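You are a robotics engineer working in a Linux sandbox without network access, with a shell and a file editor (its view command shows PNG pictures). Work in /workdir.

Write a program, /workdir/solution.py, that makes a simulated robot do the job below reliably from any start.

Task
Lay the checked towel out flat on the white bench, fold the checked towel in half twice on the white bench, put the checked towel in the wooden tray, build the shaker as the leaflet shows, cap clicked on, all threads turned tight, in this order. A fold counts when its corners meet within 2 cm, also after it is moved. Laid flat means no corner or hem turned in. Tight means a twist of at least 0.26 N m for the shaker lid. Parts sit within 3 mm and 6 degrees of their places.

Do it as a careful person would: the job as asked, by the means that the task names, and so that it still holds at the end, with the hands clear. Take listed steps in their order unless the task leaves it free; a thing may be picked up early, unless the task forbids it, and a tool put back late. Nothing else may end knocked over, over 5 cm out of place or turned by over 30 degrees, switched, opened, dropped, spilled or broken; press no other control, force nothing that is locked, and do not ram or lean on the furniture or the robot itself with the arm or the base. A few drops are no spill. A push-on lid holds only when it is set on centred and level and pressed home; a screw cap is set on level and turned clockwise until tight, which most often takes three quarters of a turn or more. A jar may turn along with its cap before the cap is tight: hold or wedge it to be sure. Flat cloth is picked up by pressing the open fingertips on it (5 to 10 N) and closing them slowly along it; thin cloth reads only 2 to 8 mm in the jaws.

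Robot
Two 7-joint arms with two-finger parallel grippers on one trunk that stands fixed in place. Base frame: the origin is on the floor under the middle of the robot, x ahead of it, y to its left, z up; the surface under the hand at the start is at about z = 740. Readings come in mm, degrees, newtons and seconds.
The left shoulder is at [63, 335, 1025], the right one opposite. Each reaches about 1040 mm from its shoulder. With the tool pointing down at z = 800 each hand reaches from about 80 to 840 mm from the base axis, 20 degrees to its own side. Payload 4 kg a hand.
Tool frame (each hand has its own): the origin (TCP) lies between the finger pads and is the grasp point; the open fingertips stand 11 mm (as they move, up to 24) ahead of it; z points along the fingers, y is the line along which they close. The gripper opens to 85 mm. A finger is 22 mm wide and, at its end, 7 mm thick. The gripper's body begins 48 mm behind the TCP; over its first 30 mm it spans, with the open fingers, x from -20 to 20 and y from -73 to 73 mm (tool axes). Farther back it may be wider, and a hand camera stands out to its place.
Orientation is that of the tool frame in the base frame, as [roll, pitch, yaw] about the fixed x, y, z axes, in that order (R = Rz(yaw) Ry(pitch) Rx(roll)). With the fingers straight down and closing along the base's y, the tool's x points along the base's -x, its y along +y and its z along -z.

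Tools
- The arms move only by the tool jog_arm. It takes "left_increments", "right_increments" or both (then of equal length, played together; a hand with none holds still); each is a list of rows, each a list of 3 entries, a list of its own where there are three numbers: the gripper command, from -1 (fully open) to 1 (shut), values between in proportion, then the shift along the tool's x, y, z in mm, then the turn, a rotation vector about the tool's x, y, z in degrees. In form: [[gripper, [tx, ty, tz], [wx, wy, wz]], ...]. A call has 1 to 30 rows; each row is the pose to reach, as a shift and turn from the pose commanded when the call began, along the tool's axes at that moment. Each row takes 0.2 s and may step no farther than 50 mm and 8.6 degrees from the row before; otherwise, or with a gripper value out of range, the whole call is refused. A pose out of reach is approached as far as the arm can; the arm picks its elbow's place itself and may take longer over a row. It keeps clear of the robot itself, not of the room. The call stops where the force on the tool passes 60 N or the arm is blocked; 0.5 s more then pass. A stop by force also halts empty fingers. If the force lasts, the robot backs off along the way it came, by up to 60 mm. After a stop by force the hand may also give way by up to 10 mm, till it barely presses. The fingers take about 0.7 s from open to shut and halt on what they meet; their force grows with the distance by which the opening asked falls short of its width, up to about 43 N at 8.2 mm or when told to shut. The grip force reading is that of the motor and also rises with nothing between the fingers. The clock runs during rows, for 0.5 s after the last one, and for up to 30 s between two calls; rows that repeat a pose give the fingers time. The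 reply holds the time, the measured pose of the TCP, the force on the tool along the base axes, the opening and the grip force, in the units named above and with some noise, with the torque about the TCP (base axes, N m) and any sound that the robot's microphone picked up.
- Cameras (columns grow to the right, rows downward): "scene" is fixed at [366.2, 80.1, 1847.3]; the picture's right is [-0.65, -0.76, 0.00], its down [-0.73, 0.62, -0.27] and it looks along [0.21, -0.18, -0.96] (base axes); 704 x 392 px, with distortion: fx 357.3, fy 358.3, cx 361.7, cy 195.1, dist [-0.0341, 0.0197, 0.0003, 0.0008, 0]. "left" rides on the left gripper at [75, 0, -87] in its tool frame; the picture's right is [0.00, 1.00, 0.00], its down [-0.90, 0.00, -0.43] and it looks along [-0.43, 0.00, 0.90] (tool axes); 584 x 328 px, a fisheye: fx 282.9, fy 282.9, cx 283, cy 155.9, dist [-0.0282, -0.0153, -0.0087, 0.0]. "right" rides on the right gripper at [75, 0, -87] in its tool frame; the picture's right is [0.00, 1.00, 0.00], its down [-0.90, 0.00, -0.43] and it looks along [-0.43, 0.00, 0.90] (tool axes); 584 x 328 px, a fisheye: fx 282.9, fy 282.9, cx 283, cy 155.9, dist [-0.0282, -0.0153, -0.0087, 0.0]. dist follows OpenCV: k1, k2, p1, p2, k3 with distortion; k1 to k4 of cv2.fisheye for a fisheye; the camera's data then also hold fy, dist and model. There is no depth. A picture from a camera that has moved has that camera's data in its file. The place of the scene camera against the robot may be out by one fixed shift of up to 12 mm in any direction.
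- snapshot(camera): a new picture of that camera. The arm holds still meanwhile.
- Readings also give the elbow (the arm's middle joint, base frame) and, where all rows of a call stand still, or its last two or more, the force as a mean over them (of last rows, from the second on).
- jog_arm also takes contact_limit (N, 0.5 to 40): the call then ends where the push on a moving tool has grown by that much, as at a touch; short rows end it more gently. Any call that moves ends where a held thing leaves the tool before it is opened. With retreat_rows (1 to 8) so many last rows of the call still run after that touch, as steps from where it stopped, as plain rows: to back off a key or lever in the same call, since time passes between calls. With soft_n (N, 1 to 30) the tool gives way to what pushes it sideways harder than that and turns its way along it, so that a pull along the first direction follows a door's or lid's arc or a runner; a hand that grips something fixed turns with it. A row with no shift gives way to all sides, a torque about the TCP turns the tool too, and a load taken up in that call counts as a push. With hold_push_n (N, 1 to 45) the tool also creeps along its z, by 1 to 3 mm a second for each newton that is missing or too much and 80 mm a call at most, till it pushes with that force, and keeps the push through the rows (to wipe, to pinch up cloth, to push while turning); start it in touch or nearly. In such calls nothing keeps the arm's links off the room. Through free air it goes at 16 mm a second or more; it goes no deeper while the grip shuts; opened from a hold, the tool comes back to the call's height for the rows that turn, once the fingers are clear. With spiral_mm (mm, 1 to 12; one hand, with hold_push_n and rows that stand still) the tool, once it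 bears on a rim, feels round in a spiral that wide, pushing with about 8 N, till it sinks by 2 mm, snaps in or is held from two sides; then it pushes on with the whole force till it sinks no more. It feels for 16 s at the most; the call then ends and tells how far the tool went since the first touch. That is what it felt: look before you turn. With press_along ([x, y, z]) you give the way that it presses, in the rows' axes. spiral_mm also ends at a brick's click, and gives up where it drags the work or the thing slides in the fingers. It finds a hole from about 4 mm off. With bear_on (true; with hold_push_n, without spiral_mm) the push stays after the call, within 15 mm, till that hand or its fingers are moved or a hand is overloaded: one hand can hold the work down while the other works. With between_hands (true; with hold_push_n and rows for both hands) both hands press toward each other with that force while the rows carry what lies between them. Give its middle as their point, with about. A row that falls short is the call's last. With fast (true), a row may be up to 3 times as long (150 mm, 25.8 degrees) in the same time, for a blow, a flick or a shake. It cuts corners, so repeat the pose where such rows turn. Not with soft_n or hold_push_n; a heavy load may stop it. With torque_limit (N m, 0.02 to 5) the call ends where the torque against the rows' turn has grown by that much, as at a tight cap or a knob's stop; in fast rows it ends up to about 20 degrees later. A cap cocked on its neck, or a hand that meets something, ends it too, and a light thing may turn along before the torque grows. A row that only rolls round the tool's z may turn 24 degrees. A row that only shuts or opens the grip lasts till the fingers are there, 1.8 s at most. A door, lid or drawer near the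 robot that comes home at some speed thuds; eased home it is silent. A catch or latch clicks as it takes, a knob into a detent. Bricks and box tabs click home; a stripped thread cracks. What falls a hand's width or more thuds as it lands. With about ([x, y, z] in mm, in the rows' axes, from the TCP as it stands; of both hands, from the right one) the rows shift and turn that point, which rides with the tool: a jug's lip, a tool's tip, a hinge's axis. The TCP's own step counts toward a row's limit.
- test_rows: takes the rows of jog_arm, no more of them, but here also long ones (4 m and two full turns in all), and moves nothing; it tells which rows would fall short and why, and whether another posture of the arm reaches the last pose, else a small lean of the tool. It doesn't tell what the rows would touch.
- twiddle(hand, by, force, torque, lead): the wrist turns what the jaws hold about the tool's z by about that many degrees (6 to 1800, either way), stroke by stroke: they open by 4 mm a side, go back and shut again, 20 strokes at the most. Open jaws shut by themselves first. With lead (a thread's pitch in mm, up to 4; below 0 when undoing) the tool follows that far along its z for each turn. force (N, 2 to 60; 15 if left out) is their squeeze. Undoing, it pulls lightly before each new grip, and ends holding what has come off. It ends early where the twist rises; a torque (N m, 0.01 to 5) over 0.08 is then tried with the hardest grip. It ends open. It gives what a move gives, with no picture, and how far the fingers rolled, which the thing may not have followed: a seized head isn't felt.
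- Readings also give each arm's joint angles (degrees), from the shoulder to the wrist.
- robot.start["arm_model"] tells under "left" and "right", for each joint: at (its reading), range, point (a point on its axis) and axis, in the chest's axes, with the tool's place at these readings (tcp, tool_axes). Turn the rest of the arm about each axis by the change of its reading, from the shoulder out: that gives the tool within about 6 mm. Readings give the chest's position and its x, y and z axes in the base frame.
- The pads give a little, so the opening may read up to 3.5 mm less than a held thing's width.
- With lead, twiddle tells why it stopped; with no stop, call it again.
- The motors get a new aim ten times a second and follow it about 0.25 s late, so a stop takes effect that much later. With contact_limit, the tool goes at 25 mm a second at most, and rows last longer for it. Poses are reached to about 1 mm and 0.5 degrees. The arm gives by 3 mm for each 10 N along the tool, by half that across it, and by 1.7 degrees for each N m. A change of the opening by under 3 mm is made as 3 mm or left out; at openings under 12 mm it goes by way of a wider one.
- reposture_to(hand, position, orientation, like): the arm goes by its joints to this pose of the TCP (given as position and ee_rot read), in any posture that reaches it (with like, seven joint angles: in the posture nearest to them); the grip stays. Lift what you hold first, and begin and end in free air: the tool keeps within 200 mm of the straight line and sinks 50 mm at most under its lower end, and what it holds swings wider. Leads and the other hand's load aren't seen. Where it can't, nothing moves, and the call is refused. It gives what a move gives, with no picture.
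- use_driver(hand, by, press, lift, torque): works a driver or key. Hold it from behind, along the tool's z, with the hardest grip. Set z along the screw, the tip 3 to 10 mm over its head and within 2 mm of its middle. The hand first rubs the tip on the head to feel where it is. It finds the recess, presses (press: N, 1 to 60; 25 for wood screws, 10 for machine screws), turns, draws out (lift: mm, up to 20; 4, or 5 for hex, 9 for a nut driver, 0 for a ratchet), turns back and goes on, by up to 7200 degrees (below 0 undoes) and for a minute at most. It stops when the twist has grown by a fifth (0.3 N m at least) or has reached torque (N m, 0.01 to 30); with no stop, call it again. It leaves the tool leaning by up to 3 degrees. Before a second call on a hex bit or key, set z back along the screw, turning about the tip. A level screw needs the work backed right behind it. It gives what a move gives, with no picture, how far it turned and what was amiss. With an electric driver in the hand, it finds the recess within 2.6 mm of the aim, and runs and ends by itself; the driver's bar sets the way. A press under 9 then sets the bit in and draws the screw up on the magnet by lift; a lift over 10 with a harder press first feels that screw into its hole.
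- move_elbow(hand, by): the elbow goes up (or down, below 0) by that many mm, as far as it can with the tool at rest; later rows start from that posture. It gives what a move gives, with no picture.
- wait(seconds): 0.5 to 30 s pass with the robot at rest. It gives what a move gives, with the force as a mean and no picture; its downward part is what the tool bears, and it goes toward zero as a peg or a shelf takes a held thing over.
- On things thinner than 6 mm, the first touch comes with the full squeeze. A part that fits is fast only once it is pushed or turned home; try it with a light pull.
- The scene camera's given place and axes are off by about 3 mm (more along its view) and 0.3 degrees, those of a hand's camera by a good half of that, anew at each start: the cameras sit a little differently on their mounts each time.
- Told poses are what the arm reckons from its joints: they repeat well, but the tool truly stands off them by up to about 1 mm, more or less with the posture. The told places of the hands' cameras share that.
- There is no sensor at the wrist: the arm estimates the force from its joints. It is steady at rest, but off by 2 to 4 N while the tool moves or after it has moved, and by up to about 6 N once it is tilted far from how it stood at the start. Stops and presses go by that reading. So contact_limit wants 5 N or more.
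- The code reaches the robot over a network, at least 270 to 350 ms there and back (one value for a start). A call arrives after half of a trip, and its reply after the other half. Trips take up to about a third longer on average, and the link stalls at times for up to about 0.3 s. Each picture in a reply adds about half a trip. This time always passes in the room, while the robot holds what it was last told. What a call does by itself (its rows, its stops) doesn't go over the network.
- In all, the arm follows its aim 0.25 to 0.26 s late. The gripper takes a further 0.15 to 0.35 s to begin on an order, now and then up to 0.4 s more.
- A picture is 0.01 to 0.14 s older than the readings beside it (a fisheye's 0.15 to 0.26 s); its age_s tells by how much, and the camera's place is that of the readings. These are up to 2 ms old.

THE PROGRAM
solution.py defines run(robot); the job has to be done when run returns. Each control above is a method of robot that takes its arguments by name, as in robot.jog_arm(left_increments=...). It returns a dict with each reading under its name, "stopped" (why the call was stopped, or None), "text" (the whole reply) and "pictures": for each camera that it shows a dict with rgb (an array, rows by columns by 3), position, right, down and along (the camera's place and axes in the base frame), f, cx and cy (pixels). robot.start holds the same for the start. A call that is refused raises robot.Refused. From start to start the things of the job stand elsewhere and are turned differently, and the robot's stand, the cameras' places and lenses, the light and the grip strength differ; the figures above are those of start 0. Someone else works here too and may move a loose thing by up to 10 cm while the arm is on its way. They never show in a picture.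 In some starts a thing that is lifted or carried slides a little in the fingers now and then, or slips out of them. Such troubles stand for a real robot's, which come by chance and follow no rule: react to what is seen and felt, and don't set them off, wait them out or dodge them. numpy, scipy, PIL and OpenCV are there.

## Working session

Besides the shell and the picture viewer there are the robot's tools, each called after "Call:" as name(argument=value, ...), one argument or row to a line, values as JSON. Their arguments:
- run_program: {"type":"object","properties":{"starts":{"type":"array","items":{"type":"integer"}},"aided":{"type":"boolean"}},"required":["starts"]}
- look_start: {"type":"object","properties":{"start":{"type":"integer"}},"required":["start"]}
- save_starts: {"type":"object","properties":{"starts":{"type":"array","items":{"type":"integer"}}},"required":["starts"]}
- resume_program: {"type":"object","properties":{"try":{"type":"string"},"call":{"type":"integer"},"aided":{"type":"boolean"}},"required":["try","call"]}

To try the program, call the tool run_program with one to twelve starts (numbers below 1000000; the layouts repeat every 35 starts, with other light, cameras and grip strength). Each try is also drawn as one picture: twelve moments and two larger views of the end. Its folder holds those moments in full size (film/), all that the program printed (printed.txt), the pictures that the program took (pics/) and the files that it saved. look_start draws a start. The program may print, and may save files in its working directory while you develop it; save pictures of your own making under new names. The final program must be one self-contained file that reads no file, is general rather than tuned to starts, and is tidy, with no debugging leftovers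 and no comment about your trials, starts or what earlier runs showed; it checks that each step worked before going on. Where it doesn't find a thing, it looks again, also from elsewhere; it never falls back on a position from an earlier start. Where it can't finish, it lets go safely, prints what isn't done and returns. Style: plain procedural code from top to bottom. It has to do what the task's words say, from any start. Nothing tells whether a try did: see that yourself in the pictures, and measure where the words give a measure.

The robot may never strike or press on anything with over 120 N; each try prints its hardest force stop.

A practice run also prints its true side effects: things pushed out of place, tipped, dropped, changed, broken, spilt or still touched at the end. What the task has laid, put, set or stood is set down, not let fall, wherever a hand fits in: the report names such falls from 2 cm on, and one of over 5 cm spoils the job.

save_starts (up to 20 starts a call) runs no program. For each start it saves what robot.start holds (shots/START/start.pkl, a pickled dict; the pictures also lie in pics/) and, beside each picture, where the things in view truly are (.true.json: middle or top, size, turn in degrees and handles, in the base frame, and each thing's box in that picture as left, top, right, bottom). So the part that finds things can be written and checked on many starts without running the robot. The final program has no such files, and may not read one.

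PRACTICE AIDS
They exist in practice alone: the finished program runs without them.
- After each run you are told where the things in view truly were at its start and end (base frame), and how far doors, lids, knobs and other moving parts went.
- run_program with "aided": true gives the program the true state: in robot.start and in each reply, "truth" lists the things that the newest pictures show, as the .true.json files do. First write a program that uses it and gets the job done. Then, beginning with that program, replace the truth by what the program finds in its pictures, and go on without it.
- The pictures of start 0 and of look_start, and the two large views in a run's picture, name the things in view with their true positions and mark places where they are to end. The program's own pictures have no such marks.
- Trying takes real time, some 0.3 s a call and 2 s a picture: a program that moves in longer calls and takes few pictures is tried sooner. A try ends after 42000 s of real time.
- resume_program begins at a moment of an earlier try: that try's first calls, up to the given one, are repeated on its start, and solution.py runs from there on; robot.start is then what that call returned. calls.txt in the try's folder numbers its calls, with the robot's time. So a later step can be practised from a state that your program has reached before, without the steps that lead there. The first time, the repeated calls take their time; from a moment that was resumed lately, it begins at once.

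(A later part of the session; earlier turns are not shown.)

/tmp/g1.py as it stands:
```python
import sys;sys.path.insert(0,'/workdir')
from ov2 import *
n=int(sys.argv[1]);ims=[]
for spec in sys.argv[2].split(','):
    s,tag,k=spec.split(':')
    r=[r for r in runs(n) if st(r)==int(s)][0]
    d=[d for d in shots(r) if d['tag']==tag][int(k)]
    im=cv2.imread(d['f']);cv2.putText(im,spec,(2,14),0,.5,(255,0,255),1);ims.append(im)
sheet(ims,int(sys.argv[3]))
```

```bash
cd /workdir; grep -v -E "^   (AT|TR|LF)" runs/047_start5/log.txt | sed -n '36,140p' | cut -c1-190; python3 /tmp/g1.py 47 "5:l1:0,5:l1:1,5:flat:0,5:flat:1,5:l1:2,5:l1:3" 2
```

```text
   TW survey 17 [[397, -7, 744], [636, -179, 743], [773, -348, 741], [538, -153, 742]] 0.57 762.0
    >> seen strainer [ 558. -364.] 2.5
    >> seen ball [ 400. -371.] 1.7
    >> seen ring [ 544. -449.] 2.8
    >> seen lid [ 458. -449.] 1.9
    >> seen cap [ 782. -431.] 2.0
    >> seen bottle (array([ 648.00083107, -445.08801438,  817.        ]), 0, 0)
18 t 40.5 r [667.8, -413.9, 1010.3] [-180, -20, 0] F [0.2, 0.4, -0.5] gap 85.3 0.0 q [-10, 30, -1, 77, -4, 54, 11] el [263, -372, 1391] make_room/rise 
    >> nudge 13
19 t 42.3 l [545.4, 200.7, 890.6] [-180, 0, -88] F [-1.1, -1.5, 0.5] gap 85.3 0.0 q [20, 34, 8, 89, -6, 57, 79] el [286, 254, 1371] spread_towel/nudge_tray 
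20 t 44.5 l [545.0, 201.9, 766.1] [180, 0, -88] F [-1.9, -1.7, -0.5] gap 85.3 0.1 q [19, 46, 8, 95, -8, 40, 81] el [347, 235, 1317] spread_towel/nudge_tray 
21 t 47.1 l [545.2, 247.5, 767.0] [180, 0, -88] F [-0.9, -2.0, -0.1] gap 85.3 0.1 q [14, 45, 7, 97, -7, 39, 85] el [350, 265, 1322] spread_towel/nudge_tray 
22 t 48.9 l [544.9, 235.8, 886.7] [-180, 0, -88] F [0.4, -0.9, 0.7] gap 85.3 0.0 q [17, 34, 9, 91, -6, 56, 83] el [286, 267, 1374] spread_towel/nudge_tray 
23 t 51.2 l [547.2, 103.8, 1020.6] [-180, 0, -90] F [0.2, -1.6, -0.7] gap 85.3 0.2 q [24, 33, -2, 66, 1, 81, 64] el [269, 243, 1380] look_at_tray/swing 
24 snap left 85.3 tray
   TW tray 24 [[397, -7, 744], [636, -179, 743], [773, -348, 741], [538, -153, 742]] 0.57 762.0
    >> tray (array([551.16500204, 157.99343057]), np.float64(1.5))
    >> leaflet {'left': np.float64(-7.145354838062985), 'right': np.float64(7.80796945861448)}
25 t 57.8 r [589.4, -316.4, 999.9] [180, -25, 90] F [1.3, 1.2, 0.1] gap 85.3 0.0 q [-13, 35, 0, 72, -25, 80, 108] el [293, -388, 1371] hover/swing 
26 t 59.5 l [588.9, 13.7, 999.5] [180, -25, -90] F [-1.4, -1.4, -0.6] gap 85.3 0.0 q [13, 38, -11, 66, -18, 68, 74] el [314, 275, 1355] hover/glide 
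26 t 59.5 r [588.8, -315.0, 999.8] [-180, -25, 90] F [1.6, 1.5, 0.0] gap 85.3 0.2 q [-13, 35, 0, 72, -25, 80, 108] el [294, -388, 1370] hover/glide 
27 snap left 85.3 tray
   TW tray 27 [[397, -7, 744], [636, -179, 743], [773, -348, 741], [538, -153, 742]] 0.57 762.0
28 snap right 85.3 tray
   TW tray 28 [[397, -7, 744], [636, -179, 743], [773, -348, 741], [538, -153, 742]] 0.57 762.0
    >> foot [821, 845]
    >> tilts {'left': 0, 'right': 0}
29 t 62.6 l [638.3, -20.2, 821.3] [180, 0, -90] F [0.0, -0.3, 1.6] gap 50.3 0.0 q [31, 63, 1, 43, -1, 74, 60] el [383, 141, 1217] pinch/glide 
29 t 62.6 r [665.5, -307.5, 821.9] [180, 0, 90] F [-0.7, 0.7, -0.8] gap 50.3 0.0 q [7, 52, 10, 68, -9, 61, 94] el [390, -295, 1283] pinch/glide 
30 t 64.4 l [639.4, -19.5, 768.0] [-180, 0, -90] F [-0.7, -1.4, -1.3] gap 50.3 0.0 q [32, 66, 3, 46, -2, 68, 60] el [389, 131, 1196] shake_out/pinch 
30 t 64.4 r [662.8, -307.7, 767.6] [180, 0, 90] F [0.0, -0.6, 0.8] gap 50.3 0.0 q [7, 56, 9, 70, -9, 55, 94] el [407, -295, 1260] shake_out/pinch 
31 t 69.0 l [639.3, -21.4, 766.0] [-180, 0, -90] F [-1.4, 0.0, 7.2] gap 13.3 1.0 q [32, 66, 3, 46, -2, 67, 60] el [389, 130, 1194] pinch/bear 
31 t 69.0 r [663.9, -307.0, 766.3] [180, 0, 90] F [-0.7, 0.6, 6.3] gap 12.9 0.7 q [6, 56, 9, 70, -9, 54, 94] el [408, -296, 1258] pinch/bear 
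32 t 71.7 l [639.0, -21.2, 765.9] [-180, 0, -90] F [0.1, -1.0, 4.6] gap 2.7 24.7 q [32, 66, 3, 46, -2, 68, 60] el [390, 130, 1194] pinch/clamp 
32 t 71.7 r [662.9, -307.4, 766.5] [-180, 0, 90] F [-1.2, -0.5, 3.7] gap 2.4 24.5 q [6, 56, 9, 70, -9, 55, 94] el [408, -296, 1259] pinch/clamp 
33 t 75.5 l [605.3, -20.0, 1050.8] [-177, -2, -90] F [-0.3, -0.8, -1.6] gap 2.7 24.9 q [33, 50, 2, 27, -1, 99, 58] el [335, 158, 1293] lay_back/sweep 
33 t 75.5 r [606.3, -303.4, 1087.1] [-180, 0, 90] F [1.1, -0.9, -0.2] gap 2.4 25.2 q [7, 34, 10, 52, -5, 94, 90] el [293, -306, 1374] lay_back/sweep 
34 t 78.3 l [734.7, -15.0, 1032.1] [-161, -10, -92] F [-0.4, -2.6, 0.6] gap 2.7 25.0 q [27, 52, 1, 31, -1, 75, 64] el [359, 184, 1283] lay_back/sweep 
34 t 78.3 r [739.4, -302.2, 1068.4] [170, -1, 90] F [-0.6, 0.7, -1.0] gap 2.4 24.6 q [4, 50, 9, 25, -7, 95, 90] el [383, -313, 1294] lay_back/sweep 
35 t 82.8 l [487.8, -19.8, 798.7] [-180, 0, -90] F [-0.8, -0.3, 0.4] gap 2.7 24.8 q [40, 48, 1, 82, -1, 50, 51] el [301, 134, 1308] lay_back/sweep 
35 t 82.8 r [451.9, -301.9, 824.1] [-180, 0, 90] F [-0.3, 2.3, -1.0] gap 2.4 24.9 q [10, 30, 9, 114, -8, 36, 94] el [269, -299, 1388] lay_back/sweep 
36 t 85.8 l [488.0, -19.6, 878.7] [-180, 0, -90] F [-1.1, 1.0, -0.6] gap 44.9 0.1 q [40, 41, 2, 78, -1, 61, 51] el [275, 154, 1341] lay_back/let_go 
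36 t 85.8 r [451.8, -302.2, 904.5] [180, 0, 90] F [0.1, -0.1, -1.5] gap 45.2 0.0 q [11, 21, 10, 109, -5, 50, 91] el [211, -306, 1417] lay_back/let_go 
37 t 87.5 l [593.7, 23.2, 999.7] [-180, -25, -90] F [-0.4, -1.3, -0.6] gap 85.3 0.0 q [13, 38, -10, 66, -18, 68, 75] el [315, 276, 1355] hover/glide 
37 t 87.5 r [593.0, -307.5, 1000.4] [-180, -25, 90] F [-0.2, 0.1, 0.0] gap 85.3 0.0 q [-10, 35, 4, 71, -27, 81, 109] el [298, -375, 1369] hover/glide 
38 snap left 85.3 l1
   TW l1 38 [[665, -16, 741], [668, -302, 741], [522, -369, 757], [504, -147, 741]] 0.54 766.0
39 snap right 85.3 l1
   TW l1 39 [[665, -16, 741], [668, -302, 741], [522, -369, 757], [504, -147, 741]] 0.54 766.0
    >> rows [6 8 8 7 4 1 0 0 0 0 0] [ 8  8  8  8 16 20 18 16]
    >> tilts {'left': 0, 'right': 0}
40 t 90.5 l [658.2, -27.9, 819.6] [180, -1, -98] F [-1.1, 2.5, -1.2] gap 46.2 0.0 q [31, 67, 2, 33, -3, 80, 69] el [396, 134, 1186] pinch/glide 
40 t 90.5 r [631.6, -217.7, 819.4] [-180, 0, 81] F [0.8, -4.4, -0.5] gap 46.2 0.1 q [18, 50, 15, 74, -14, 58, 80] el [367, -233, 1296] pinch/glide 
41 t 92.3 l [659.5, -28.4, 769.6] [-180, -1, -98] F [-2.1, 6.1, 0.3] gap 46.2 0.0 q [31, 70, 2, 37, -2, 73, 69] el [401, 131, 1170] pinch_row/pinch 
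41 t 92.3 r [631.9, -217.3, 769.1] [-180, 0, 81] F [1.7, -3.9, 0.9] gap 46.2 0.1 q [18, 54, 14, 76, -14, 52, 80] el [385, -231, 1273] pinch_row/pinch 
42 t 96.5 l [661.1, -28.8, 766.1] [-179, -1, -98] F [-1.9, 4.7, 6.3] gap 15.3 6.4 q [31, 70, 2, 38, -2, 71, 69] el [401, 132, 1171] pinch/bear 
42 t 96.5 r [632.7, -217.0, 765.6] [-180, 0, 81] F [-2.0, -5.5, 7.8] gap 13.3 1.6 q [18, 54, 13, 76, -14, 52, 80] el [387, -231, 1271] pinch/bear 
43 t 103.5 l [661.5, -29.3, 768.4] [-179, -1, -99] F [-2.0, 4.3, 7.7] gap 10.9 15.3 q [31, 70, 2, 37, -2, 72, 69] el [402, 131, 1169] pinch/clamp 
43 t 103.5 r [632.5, -216.8, 765.8] [180, 0, 81] F [0.3, -4.9, 2.1] gap 7.5 3.0 q [18, 54, 13, 76, -14, 51, 80] el [386, -231, 1271] pinch/clamp 
44 t 106.2 l [660.5, -28.9, 767.3] [-179, -1, -98] F [-1.6, 4.8, 4.7] gap 2.4 24.9 q [31, 69, 2, 38, -2, 71, 68] el [400, 131, 1172] pinch/clamp 
44 t 106.2 r [631.8, -217.0, 765.5] [180, 0, 82] F [1.6, -7.7, 1.8] gap 4.1 24.8 q [18, 54, 13, 76, -14, 52, 80] el [386, -230, 1271] pinch/clamp 
45 t 112.2 l [354.9, -56.0, 1193.7] [-180, -2, -90] F [-2.8, 17.8, 2.7] gap 2.4 24.7 q [53, 25, 2, 47, -2, 106, 39] el [170, 192, 1407] drape/sweep 
45 t 112.2 r [353.1, -239.6, 1190.1] [-180, -2, 89] F [2.0, -16.3, -4.2] gap 3.7 25.2 q [28, -1, 13, 82, -2, 99, 74] el [55, -339, 1445] drape/sweep 
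46 t 114.8 l [354.5, -43.4, 1004.1] [180, 1, -90] F [-1.9, 1.1, 2.2] gap 2.4 24.6 q [52, 25, 1, 82, 0, 73, 38] el [173, 193, 1406] drape/sweep 
46 t 114.8 r [355.9, -240.0, 1003.6] [-180, 2, 91] F [1.0, -1.1, -2.4] gap 3.7 25.1 q [28, 4, 10, 111, 1, 66, 72] el [86, -322, 1445] drape/sweep 
47 t 120.6 l [749.6, -40.6, 783.1] [-161, 3, -90] F [0.6, -4.8, 0.2] gap 2.4 24.8 q [35, 71, 8, 35, 6, 60, 55] el [389, 105, 1160] drape/sweep 
47 t 120.6 r [757.4, -234.3, 798.2] [159, 1, 91] F [-2.6, 4.4, -0.9] gap 3.7 24.7 q [14, 54, 10, 72, -7, 34, 86] el [393, -251, 1270] drape/sweep 
48 t 122.4 l [753.8, -44.8, 782.5] [-160, 0, -90] F [0.2, -3.8, -0.3] gap 2.4 24.8 q [34, 71, 7, 36, 5, 57, 55] el [391, 109, 1163] drape/sweep 
48 t 122.4 r [752.2, -240.1, 781.0] [160, 0, 90] F [-0.2, 4.0, 0.6] gap 3.7 25.2 q [13, 55, 9, 73, -8, 33, 86] el [398, -255, 1263] drape/sweep 
49 t 127.3 l [759.6, -42.3, 846.8] [-160, 0, -90] F [-0.2, -1.5, -0.2] gap 23.5 0.2 q [34, 68, 7, 30, 5, 65, 56] el [388, 118, 1181] lay_flat/drape 
49 t 127.3 r [756.4, -241.2, 843.9] [160, 0, 90] F [-0.8, -0.4, 0.6] gap 24.5 0.1 q [13, 51, 9, 69, -6, 41, 85] el [379, -261, 1290] lay_flat/drape 
50 t 129.3 l [592.7, 22.2, 1000.1] [-180, -25, -90] F [-0.4, -1.4, 0.3] gap 85.3 0.0 q [11, 38, -14, 67, -16, 67, 73] el [317, 287, 1355] hover/glide 
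50 t 129.3 r [593.4, -306.9, 1000.3] [-180, -25, 90] F [0.4, 2.0, 0.5] gap 85.3 0.0 q [-14, 35, -5, 71, -22, 79, 105] el [294, -395, 1368] hover/glide 
51 snap left 85.3 flat
   TW flat 51 [[754, -35, 741], [839, -277, 741], [414, -374, 744], [368, -84, 741]] 0.83 782.0
52 snap right 85.3 flat
   TW flat 52 [[754, -35, 741], [839, -277, 741], [414, -374, 744], [368, -84, 741]] 0.83 782.0
    >> rows [7 7 7 7 7 7 7 6 6 7 0] [ 8 10 38 38 42 42  8  8]
    >> tilts {'left': 0, 'right': 0}
53 t 133.0 l [508.0, -53.0, 821.9] [-180, 0, -84] F [0.4, -1.3, -1.8] gap 45.9 0.1 q [41, 50, 1, 72, -1, 58, 44] el [307, 124, 1297] pinch/glide 
53 t 133.0 r [537.8, -329.0, 821.5] [-180, 0, 96] F [0.0, 1.3, 1.8] gap 45.9 0.0 q [2, 38, 3, 98, -3, 44, 99] el [319, -328, 1357] pinch/glide 
54 t 134.8 l [508.0, -52.8, 769.2] [180, 0, -84] F [-0.6, -1.1, -1.1] gap 45.9 0.0 q [41, 54, 1, 74, -1, 52, 44] el [322, 112, 1271] pinch_row/pinch 
54 t 134.8 r [539.7, -329.3, 771.2] [180, 0, 96] F [-0.5, 0.2, 6.8] gap 46.2 0.6 q [3, 43, 4, 99, -4, 37, 99] el [349, -322, 1331] pinch_row/pinch 
55 t 137.5 l [510.8, -53.0, 763.4] [-180, 0, -84] F [-0.2, -0.9, 0.1] gap 35.4 0.0 q [41, 55, 1, 73, -1, 52, 44] el [325, 110, 1267] pinch/bear stopped in row 6 (left hand): the held thing l
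55 t 137.5 r [539.8, -329.2, 772.8] [180, 0, 96] F [-0.7, -0.4, 4.5] gap 35.4 0.5 q [3, 43, 4, 99, -4, 38, 99] el [348, -321, 1332] pinch/bear stopped in row 6 (left hand): the held thing le
56 t 140.2 l [508.1, -53.8, 764.4] [-180, 0, -84] F [0.0, -0.6, 0.5] gap 9.2 0.0 q [41, 55, 1, 74, -1, 52, 44] el [323, 110, 1268] pinch/bear stopped in row 4 (left hand): the held thing lef
56 t 140.2 r [540.8, -329.1, 774.1] [-180, 0, 96] F [0.2, 0.7, 3.2] gap 13.3 0.0 q [3, 43, 4, 99, -4, 38, 99] el [348, -321, 1332] pinch/bear stopped in row 4 (left hand): the held thing lef
57 t 142.9 l [508.4, -54.4, 767.0] [-180, 0, -84] F [-0.5, -0.5, -0.5] gap 0.0 20.0 q [41, 54, 1, 74, -1, 52, 44] el [323, 111, 1270] pinch/clamp 
57 t 142.9 r [541.2, -329.4, 776.5] [-180, 0, 96] F [-0.2, 1.9, 0.4] gap 2.4 24.9 q [3, 43, 4, 99, -4, 38, 99] el [347, -321, 1333] pinch/clamp 
58 t 144.7 l [508.4, -54.4, 767.1] [-180, 0, -84] F [-0.5, -0.5, -0.5] gap 51.7 0.1 q [41, 54, 1, 74, -1, 52, 44] el [323, 111, 1270] pinch_row/pinch 
59 t 146.5 l [508.7, -53.4, 767.9] [-180, 0, -84] F [-0.5, -1.7, -1.0] gap 51.7 0.0 q [41, 54, 1, 74, -1, 52, 44] el [323, 111, 1270] pinch_row/pinch 
60 t 149.2 l [507.7, -54.5, 763.3] [-180, 0, -84] F [-0.6, -2.2, 0.0] gap 35.4 0.1 q [41, 55, 0, 74, -1, 52, 44] el [324, 110, 1268] pinch/bear stopped in row 7 (left hand): the held thing l
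61 t 151.4 l [508.5, -53.7, 764.3] [-180, 0, -84] F [-4.5, 1.7, 7.4] gap 13.6 0.6 q [41, 55, 0, 74, 0, 52, 44] el [324, 111, 1268] pinch/bear 
62 t 154.1 l [508.8, -54.5, 764.1] [-180, 0, -84] F [-1.2, -1.4, 2.5] gap 0.0 20.0 q [41, 55, 0, 74, 0, 52, 44] el [324, 111, 1268] pinch/clamp 
63 t 156.1 l [508.8, -53.5, 761.9] [180, 0, -84] F [-1.1, -0.9, -0.4] gap 58.5 0.0 q [40, 55, 0, 74, -1, 52, 44] el [326, 111, 1267] pinch_row/pinch 
64 t 158.0 l [509.0, -53.6, 766.9] [-180, 0, -84] F [0.3, -0.7, -0.5] gap 58.8 0.2 q [40, 54, 0, 74, 0, 51, 44] el [323, 112, 1271] pinch_row/pinch 
65 t 160.5 l [508.3, -54.4, 762.0] [-180, 0, -84] F [-0.3, -0.3, -0.6] gap 49.0 0.1 q [41, 55, 0, 74, 0, 52, 44] el [325, 110, 1267] pinch/bear stopped in row 6 (left hand): the held thing l
66 t 163.4 l [511.0, -55.1, 764.2] [-180, -1, -84] F [-0.2, -1.0, 5.8] gap 12.9 0.0 q [40, 55, 0, 74, 0, 51, 44] el [325, 112, 1269] pinch/bear 
67 t 165.3 l [508.8, -54.9, 764.1] [-180, 0, -84] F [-1.7, -1.0, 2.1] gap 0.0 12.9 q [41, 55, 0, 74, 0, 51, 44] el [324, 111, 1269] pinch/clamp 
68 t 167.2 l [508.7, -54.5, 764.1] [-180, 0, -84] F [-2.3, -1.9, 0.7] gap 0.0 20.5 q [41, 54, 0, 74, 0, 51, 44] el [324, 111, 1269] pinch/clamp 
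69 t 169.2 l [509.2, -53.5, 762.7] [-180, 0, -84] F [-1.0, -1.1, -2.0] gap 63.9 0.0 q [41, 55, 0, 74, 0, 51, 44] el [324, 111, 1269] pinch_row/pinch 
    !! flat step failed
70 t 170.2 r [541.2, -329.4, 776.5] [-180, 0, 96] F [0.0, 1.3, 0.5] gap 2.4 25.1 q [3, 43, 4, 99, -4, 38, 99] el [347, -322, 1333] lay_flat/let_go_safely 
71 t 171.8 r [541.2, -329.4, 776.6] [-180, 0, 96] F [0.1, 1.3, 0.5] gap 27.5 0.0 q [3, 43, 4, 99, -4, 38, 99] el [347, -322, 1333] let_go_safely/jaws 
72 t 173.6 r [541.5, -329.0, 876.4] [-180, 0, 96] F [-0.7, 1.5, -0.3] gap 27.5 0.0 q [3, 33, 4, 94, -2, 53, 98] el [291, -325, 1376] lay_flat/let_go_safely 
```

View /tmp/v.png

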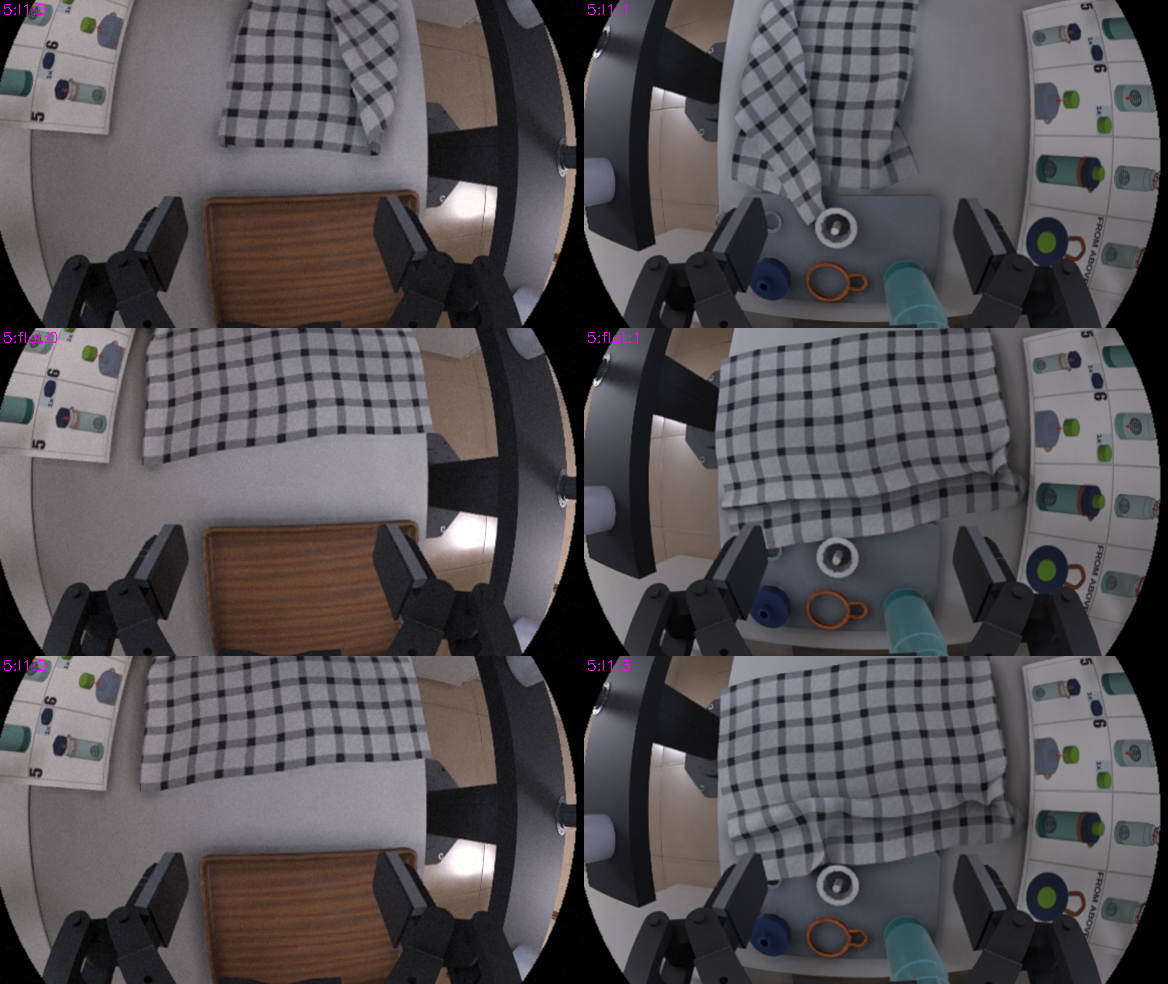

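```bash
cd /workdir; python3 /tmp/n12.py 40 | cut -c1-150 | awk '{print}' | head -70; cat /tmp/p5.py; python3 /tmp/p5.py 47 6,12,13,4,7,1 "rod,scoop,scooped"
```

```text
040 1015 e330 l1 34 34 34 | FLAT AD 434 BC 454 AB 311 CD 313 z 1,1 1.0 top 19 gapR -7 gapL 45 28 34 34 32 32 8 16 18
040 1016 e380 l1 32 34 34 | FLAT AD 447 BC 448 AB 313 CD 315 z 7,1 0.98 top 11 gapR 19 gapL -3 24 28 32 32 36 8 30 28
040 1022 e330 l1 34 36 36 | FLAT AD 457 BC 453 AB 313 CD 315 z 1,1 1.0 top 11 gapR -11 gapL 1 30 36 36 36 32 34 32 32
040 1029 e279 l1 34 34 34 | FLAT AD 455 BC 457 AB 310 CD 315 z 5,1 1.0 top 10 gapR 6 gapL 1 30 34 36 34 34 34 30 22
040 1030 e382 l1 22 28 18 | FLAT AD 375 BC 411 AB 283 CD 315 z 1,20 0.9 top 25 gapR -19 gapL 25 8 8 8 8 8 8 8 8 | l1 34 32 32 | FLAT AD 457 BC 450 AB 
040 1036 e332 l1 32 34 32 | FLAT AD 455 BC 453 AB 310 CD 315 z 1,1 1.0 top 10 gapR -6 gapL 36 26 30 32 30 36 8 30 28
040 1037 e330 l1 34 34 22 | FLAT AD 458 BC 447 AB 289 CD 316 z 1,1 1.0 top 14 gapR 5 gapL 10 16 36 34 32 36 8 32 30
040 1038 e332 l1 34 34 36 | FLAT AD 455 BC 450 AB 297 CD 315 z 1,19 1.0 top 19 gapR 5 gapL 8 28 32 34 32 34 36 28 28
040 1040 e380 l1 34 34 34 | FLAT AD 458 BC 448 AB 303 CD 316 z 1,9 1.0 top 19 gapR -16 gapL 15 16 28 34 34 34 36 32 30
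040 1042 e382 l1 32 34 32 | FLAT AD 452 BC 453 AB 310 CD 315 z 8,3 1.0 top 13 gapR -13 gapL -1 28 32 34 32 34 8 26 28
040 1043 e328 l1 34 34 34 | FLAT AD 457 BC 447 AB 307 CD 315 z 1,1 1.0 top 13 gapR -15 gapL 11 28 32 34 34 32 36 30 24
040 1047 e382 l1 34 34 32 | FLAT AD 453 BC 451 AB 309 CD 314 z 10,4 1.0 top 13 gapR -5 gapL -9 28 30 32 30 36 38 30 24
041 0    e331 l1 32 34 32 | FLAT AD 456 BC 457 AB 313 CD 315 z 1,1 1.0 top 9 gapR -15 gapL 26 30 32 32 32 36 8 32 32
041 1    e383 l1 32 34 34 | FLAT AD 450 BC 448 AB 309 CD 314 z 1,2 0.99 top 13 gapR 29 gapL -4 28 26 34 32 34 8 30 28
041 14   e279 l1 34 34 36 | FLAT AD 455 BC 455 AB 303 CD 315 z 6,16 1.0 top 16 gapR 3 gapL -1 30 34 36 32 34 8 30 32
041 17   e229 l1 34 34 36 | FLAT AD 454 BC 450 AB 307 CD 315 z 1,2 1.0 top 12 gapR -3 gapL 12 24 32 36 32 32 34 28 28
041 2    e382 l1 32 34 34 | FLAT AD 455 BC 451 AB 308 CD 315 z 1,3 1.0 top 12 gapR -5 gapL -4 28 32 32 28 34 8 28 28
041 20   e230 l1 34 34 34 | FLAT AD 455 BC 454 AB 312 CD 315 z 7,1 1.0 top 10 gapR -7 gapL -5 30 34 36 34 34 8 30 22
041 21   e328 l1 34 36 38 | FLAT AD 455 BC 454 AB 308 CD 315 z 1,2 1.0 top 11 gapR -8 gapL 37 24 8 36 34 32 34 30 30
041 23   e330 l1 34 34 34 | FLAT AD 455 BC 437 AB 307 CD 315 z 1,1 1.0 top 19 gapR 14 gapL -11 18 30 32 34 36 38 30 26
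041 27   e381 l1 34 34 36 | FLAT AD 453 BC 453 AB 308 CD 315 z 5,3 1.0 top 11 gapR -4 gapL 0 30 34 36 34 32 34 26 24
041 28   e331 l1 34 34 34 | FLAT AD 454 BC 434 AB 304 CD 313 z 9,3 1.0 top 18 gapR -7 gapL 6 20 30 32 30 34 36 28 22
041 32   e381 l1 34 34 36 | FLAT AD 456 BC 446 AB 297 CD 315 z 1,1 1.0 top 12 gapR 2 gapL -6 28 34 36 34 34 36 32 28
041 9    e281 l1 34 34 34 | FLAT AD 445 BC 447 AB 295 CD 314 z 12,1 1.0 top 17 gapR 8 gapL -12 26 32 34 32 32 32 14 16
043 1052 e383 l1 34 34 32 | FLAT AD 455 BC 452 AB 308 CD 316 z 7,3 1.0 top 13 gapR -8 gapL -8 28 30 32 30 38 10 28 32
043 1054 e330 l1 32 34 36 | FLAT AD 456 BC 452 AB 309 CD 313 z 1,1 1.0 top 10 gapR -5 gapL 26 24 34 36 36 30 32 28 28
043 1055 e381 l1 34 8 8 | FLAT AD 456 BC 438 AB 296 CD 312 z 1,1 1.0 top 17 gapR -6 gapL 15 16 34 36 36 32 34 30 28
043 1056 e330 l1 34 28 8 | FLAT AD 456 BC 449 AB 312 CD 315 z 1,1 1.0 top 13 gapR -10 gapL 34 20 34 36 36 34 36 28 30
043 1058 e381 l1 34 36 34 | FLAT AD 443 BC 449 AB 309 CD 315 z 6,1 1.0 top 11 gapR 20 gapL -4 28 34 34 34 34 36 32 24
043 1062 e331 l1 32 36 36 | FLAT AD 453 BC 436 AB 310 CD 315 z 8,1 1.0 top 19 gapR 29 gapL -13 18 32 36 34 34 36 30 32
043 1074 e282 l1 34 34 34 | FLAT AD 453 BC 454 AB 309 CD 313 z 10,3 1.0 top 10 gapR 6 gapL -14 32 34 34 34 32 36 30 24
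043 1076 e384 l1 34 34 32 | FLAT AD 455 BC 450 AB 310 CD 315 z 1,1 1.0 top 13 gapR -12 gapL -11 20 32 34 30 34 38 24 28
043 1077 e383 l1 32 34 34 | FLAT AD 456 BC 453 AB 307 CD 314 z 1,1 1.0 top 10 gapR -7 gapL 2 26 32 34 34 32 36 30 30
043 1081 e331 l1 34 34 34 | FLAT AD 455 BC 455 AB 311 CD 314 z 1,1 1.0 top 10 gapR -7 gapL 0 26 34 36 34 34 36 28 30
043 1083 e382 l1 34 34 36 | FLAT AD 457 BC 450 AB 309 CD 314 z 1,3 1.0 top 14 gapR -3 gapL -8 24 34 36 34 32 36 30 32
043 1084 e379 l1 32 34 34 | FLAT AD 452 BC 448 AB 307 CD 313 z 5,2 1.0 top 10 gapR 3 gapL -15 26 34 34 32 34 34 26 22
044 1087 e380 l1 34 36 36 | FLAT AD 450 BC 445 AB 305 CD 314 z 9,1 1.0 top 15 gapR -3 gapL -16 26 28 36 34 34 8 18 18
044 1088 e382 l1 32 32 32 | FLAT AD 442 BC 455 AB 302 CD 314 z 6,1 0.99 top 19 gapR -9 gapL 8 22 18 14 20 34 36 22 26
044 1094 e281 l1 34 32 34 | FLAT AD 452 BC 433 AB 312 CD 316 z 7,1 1.0 top 19 gapR 18 gapL -5 14 22 32 32 36 38 30 20
044 1098 e282 l1 34 34 34 | FLAT AD 452 BC 454 AB 310 CD 315 z 6,3 1.0 top 12 gapR -6 gapL 28 28 32 34 32 36 8 26 30
044 1101 e331 l1 34 36 36 | FLAT AD 451 BC 456 AB 307 CD 315 z 1,1 1.0 top 9 gapR -8 gapL -1 26 8 38 36 30 32 24 26
044 1102 e231 l1 34 34 32 | FLAT AD 456 BC 425 AB 305 CD 313 z 1,1 0.98 top 19 gapR 17 gapL -15 16 8 12 14 32 38 36 30 | l1 12 10 12 | FLAT AD 445 BC 
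044 1103 e381 l1 34 34 34 | FLAT AD 442 BC 449 AB 312 CD 314 z 7,1 0.99 top 10 gapR 11 gapL -4 28 32 32 36 36 8 32 32
044 1104 e333 l1 32 34 32 | FLAT AD 454 BC 453 AB 309 CD 315 z 1,1 1.0 top 10 gapR -7 gapL 28 26 30 32 30 36 36 28 26
044 1107 e333 l1 32 34 34 | FLAT AD 458 BC 449 AB 294 CD 316 z 1,17 1.0 top 20 gapR -8 gapL 1 26 18 18 16 8 36 30 32 | l1 32 34 34 | FLAT AD 457 BC 45
044 1114 e379 l1 32 34 34 | FLAT AD 454 BC 455 AB 311 CD 315 z 4,1 1.0 top 9 gapR -7 gapL 20 28 32 34 32 34 8 32 30
044 1115 e231 l1 34 34 34 | FLAT AD 454 BC 454 AB 310 CD 314 z 1,1 1.0 top 11 gapR -8 gapL -5 28 34 36 34 34 34 30 26
044 1119 e380 l1 32 34 36 | FLAT AD 454 BC 456 AB 310 CD 312 z 7,2 1.0 top 9 gapR -8 gapL -16 30 32 34 32 34 36 32 22
045 0    e331 l1 34 34 34 | FLAT AD 441 BC 454 AB 303 CD 316 z 6,2 1.0 top 18 gapR 0 gapL 36 28 32 32 30 30 10 14 18 | FLAT AD 436 BC 454 AB 308 CD 31
045 1    e382 l1 34 34 34 | FLAT AD 447 BC 451 AB 307 CD 314 z 1,1 0.98 top 8 gapR 30 gapL 0 32 32 34 34 34 8 30 30 | FLAT AD 447 BC 447 AB 304 CD 314
045 14   e279 l1 34 34 34 | FLAT AD 455 BC 458 AB 309 CD 315 z 1,1 1.0 top 8 gapR 6 gapL 5 32 34 34 34 34 8 30 30 | FLAT AD 458 BC 459 AB 308 CD 315 z
045 17   e228 l1 32 34 34 | FLAT AD 458 BC 458 AB 309 CD 314 z 1,1 1.0 top 5 gapR -6 gapL 10 32 34 36 32 34 36 32 32 | FLAT AD 455 BC 437 AB 312 CD 31
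045 2    e382 l1 32 32 34 | FLAT AD 457 BC 458 AB 309 CD 315 z 1,1 1.0 top 6 gapR -5 gapL 6 30 32 34 32 36 8 32 32 | FLAT AD 459 BC 452 AB 308 CD 315 
045 20   e230 l1 34 34 34 | FLAT AD 443 BC 453 AB 309 CD 314 z 4,1 1.0 top 10 gapR -3 gapL 12 32 34 36 34 34 8 30 22 | FLAT AD 448 BC 455 AB 309 CD 31
045 21   e328 l1 34 36 36 | FLAT AD 456 BC 459 AB 308 CD 315 z 2,1 1.0 top 6 gapR -5 gapL 40 32 36 36 36 32 34 34 32 | FLAT AD 454 BC 457 AB 307 CD 31
045 22   e329 l1 34 34 34 | FLAT AD 458 BC 456 AB 310 CD 313 z 1,1 1.0 top 7 gapR 14 gapL 15 30 34 34 34 34 36 34 34
045 23   e330 l1 34 34 34 | FLAT AD 459 BC 454 AB 306 CD 314 z 3,6 1.0 top 13 gapR -5 gapL 3 28 30 32 30 36 38 32 34
045 27   e381 l1 34 36 36 | FLAT AD 455 BC 456 AB 308 CD 315 z 1,1 1.0 top 7 gapR -2 gapL 7 32 36 38 36 32 34 32 30
045 28   e330 l1 32 36 34 | FLAT AD 451 BC 455 AB 308 CD 315 z 2,1 1.0 top 8 gapR -1 gapL 20 30 32 34 32 36 36 32 24 | FLAT AD 456 BC 458 AB 305 CD 31
045 9    e282 l1 34 34 34 | FLAT AD 447 BC 453 AB 310 CD 313 z 1,1 1.0 top 7 gapR 6 gapL -3 32 34 34 34 34 36 32 32 | FLAT AD 447 BC 452 AB 309 CD 314
046 0    e331 l1 32 36 34 | FLAT AD 454 BC 456 AB 309 CD 316 z 1,1 1.0 top 9 gapR -2 gapL 35 30 32 32 30 36 38 30 30
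046 14   e279 l1 34 34 36 | FLAT AD 459 BC 450 AB 300 CD 315 z 1,5 1.0 top 15 gapR 18 gapL 4 26 32 36 34 34 36 32 32
046 17   e228 l1 32 36 36 | FLAT AD 451 BC 452 AB 308 CD 314 z 1,1 1.0 top 10 gapR 0 gapL 22 26 34 36 34 32 32 30 30 | l1 32 34 36 | FLAT AD 457 BC 45
046 2    e382 l1 34 34 34 | FLAT AD 455 BC 457 AB 310 CD 316 z 1,1 1.0 top 9 gapR -3 gapL 10 30 32 32 32 36 36 28 30
046 20   e230 l1 32 34 34 | FLAT AD 453 BC 458 AB 310 CD 313 z 3,1 1.0 top 9 gapR -1 gapL 0 32 34 34 34 34 36 32 30
046 22   e329 l1 34 34 34 | FLAT AD 459 BC 457 AB 310 CD 314 z 1,1 1.0 top 6 gapR 15 gapL 16 32 34 34 34 34 36 34 32
046 23   e330 l1 34 34 34 | FLAT AD 454 BC 456 AB 308 CD 315 z 3,1 1.0 top 9 gapR 4 gapL 13 30 32 32 30 36 38 30 32 | l1 32 32 34 | FLAT AD 454 BC 458
046 27   e381 l1 34 34 34 | FLAT AD 456 BC 458 AB 310 CD 312 z 1,1 1.0 top 8 gapR -2 gapL 10 32 36 36 34 32 34 32 30 | l1 32 34 36 | FLAT AD 459 BC 45
046 28   e330 l1 34 34 34 | FLAT AD 459 BC 445 AB 307 CD 314 z 1,5 1.0 top 13 gapR -10 gapL 14 22 32 32 32 36 36 34 32
046 3    e383 l1 32 36 36 | FLAT AD 455 BC 455 AB 306 CD 314 z 6,1 1.0 top 6 gapR 0 gapL 19 30 36 36 34 32 34 32 34
import sys;sys.path.insert(0,'/workdir')
from ov2 import *
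ims=[]
for s in sys.argv[2].split(','):
    r=[r for r in runs(int(sys.argv[1])) if st(r)==int(s)][0]
    S=shots(r)
    for tag in sys.argv[3].split(','):
        tag,k=(tag.split(':')+['-1'])[:2]
        d=[d for d in S if d['tag']==tag and d['cam']=='right'][int(k)]
        im=cv2.imread(d['f'])[70:310,150:430].copy();cv2.putText(im,s+' '+tag,(2,14),0,.5,(255,0,255),1);ims.append(im)
sheet(ims,len(sys.argv[3].split(',')))
```

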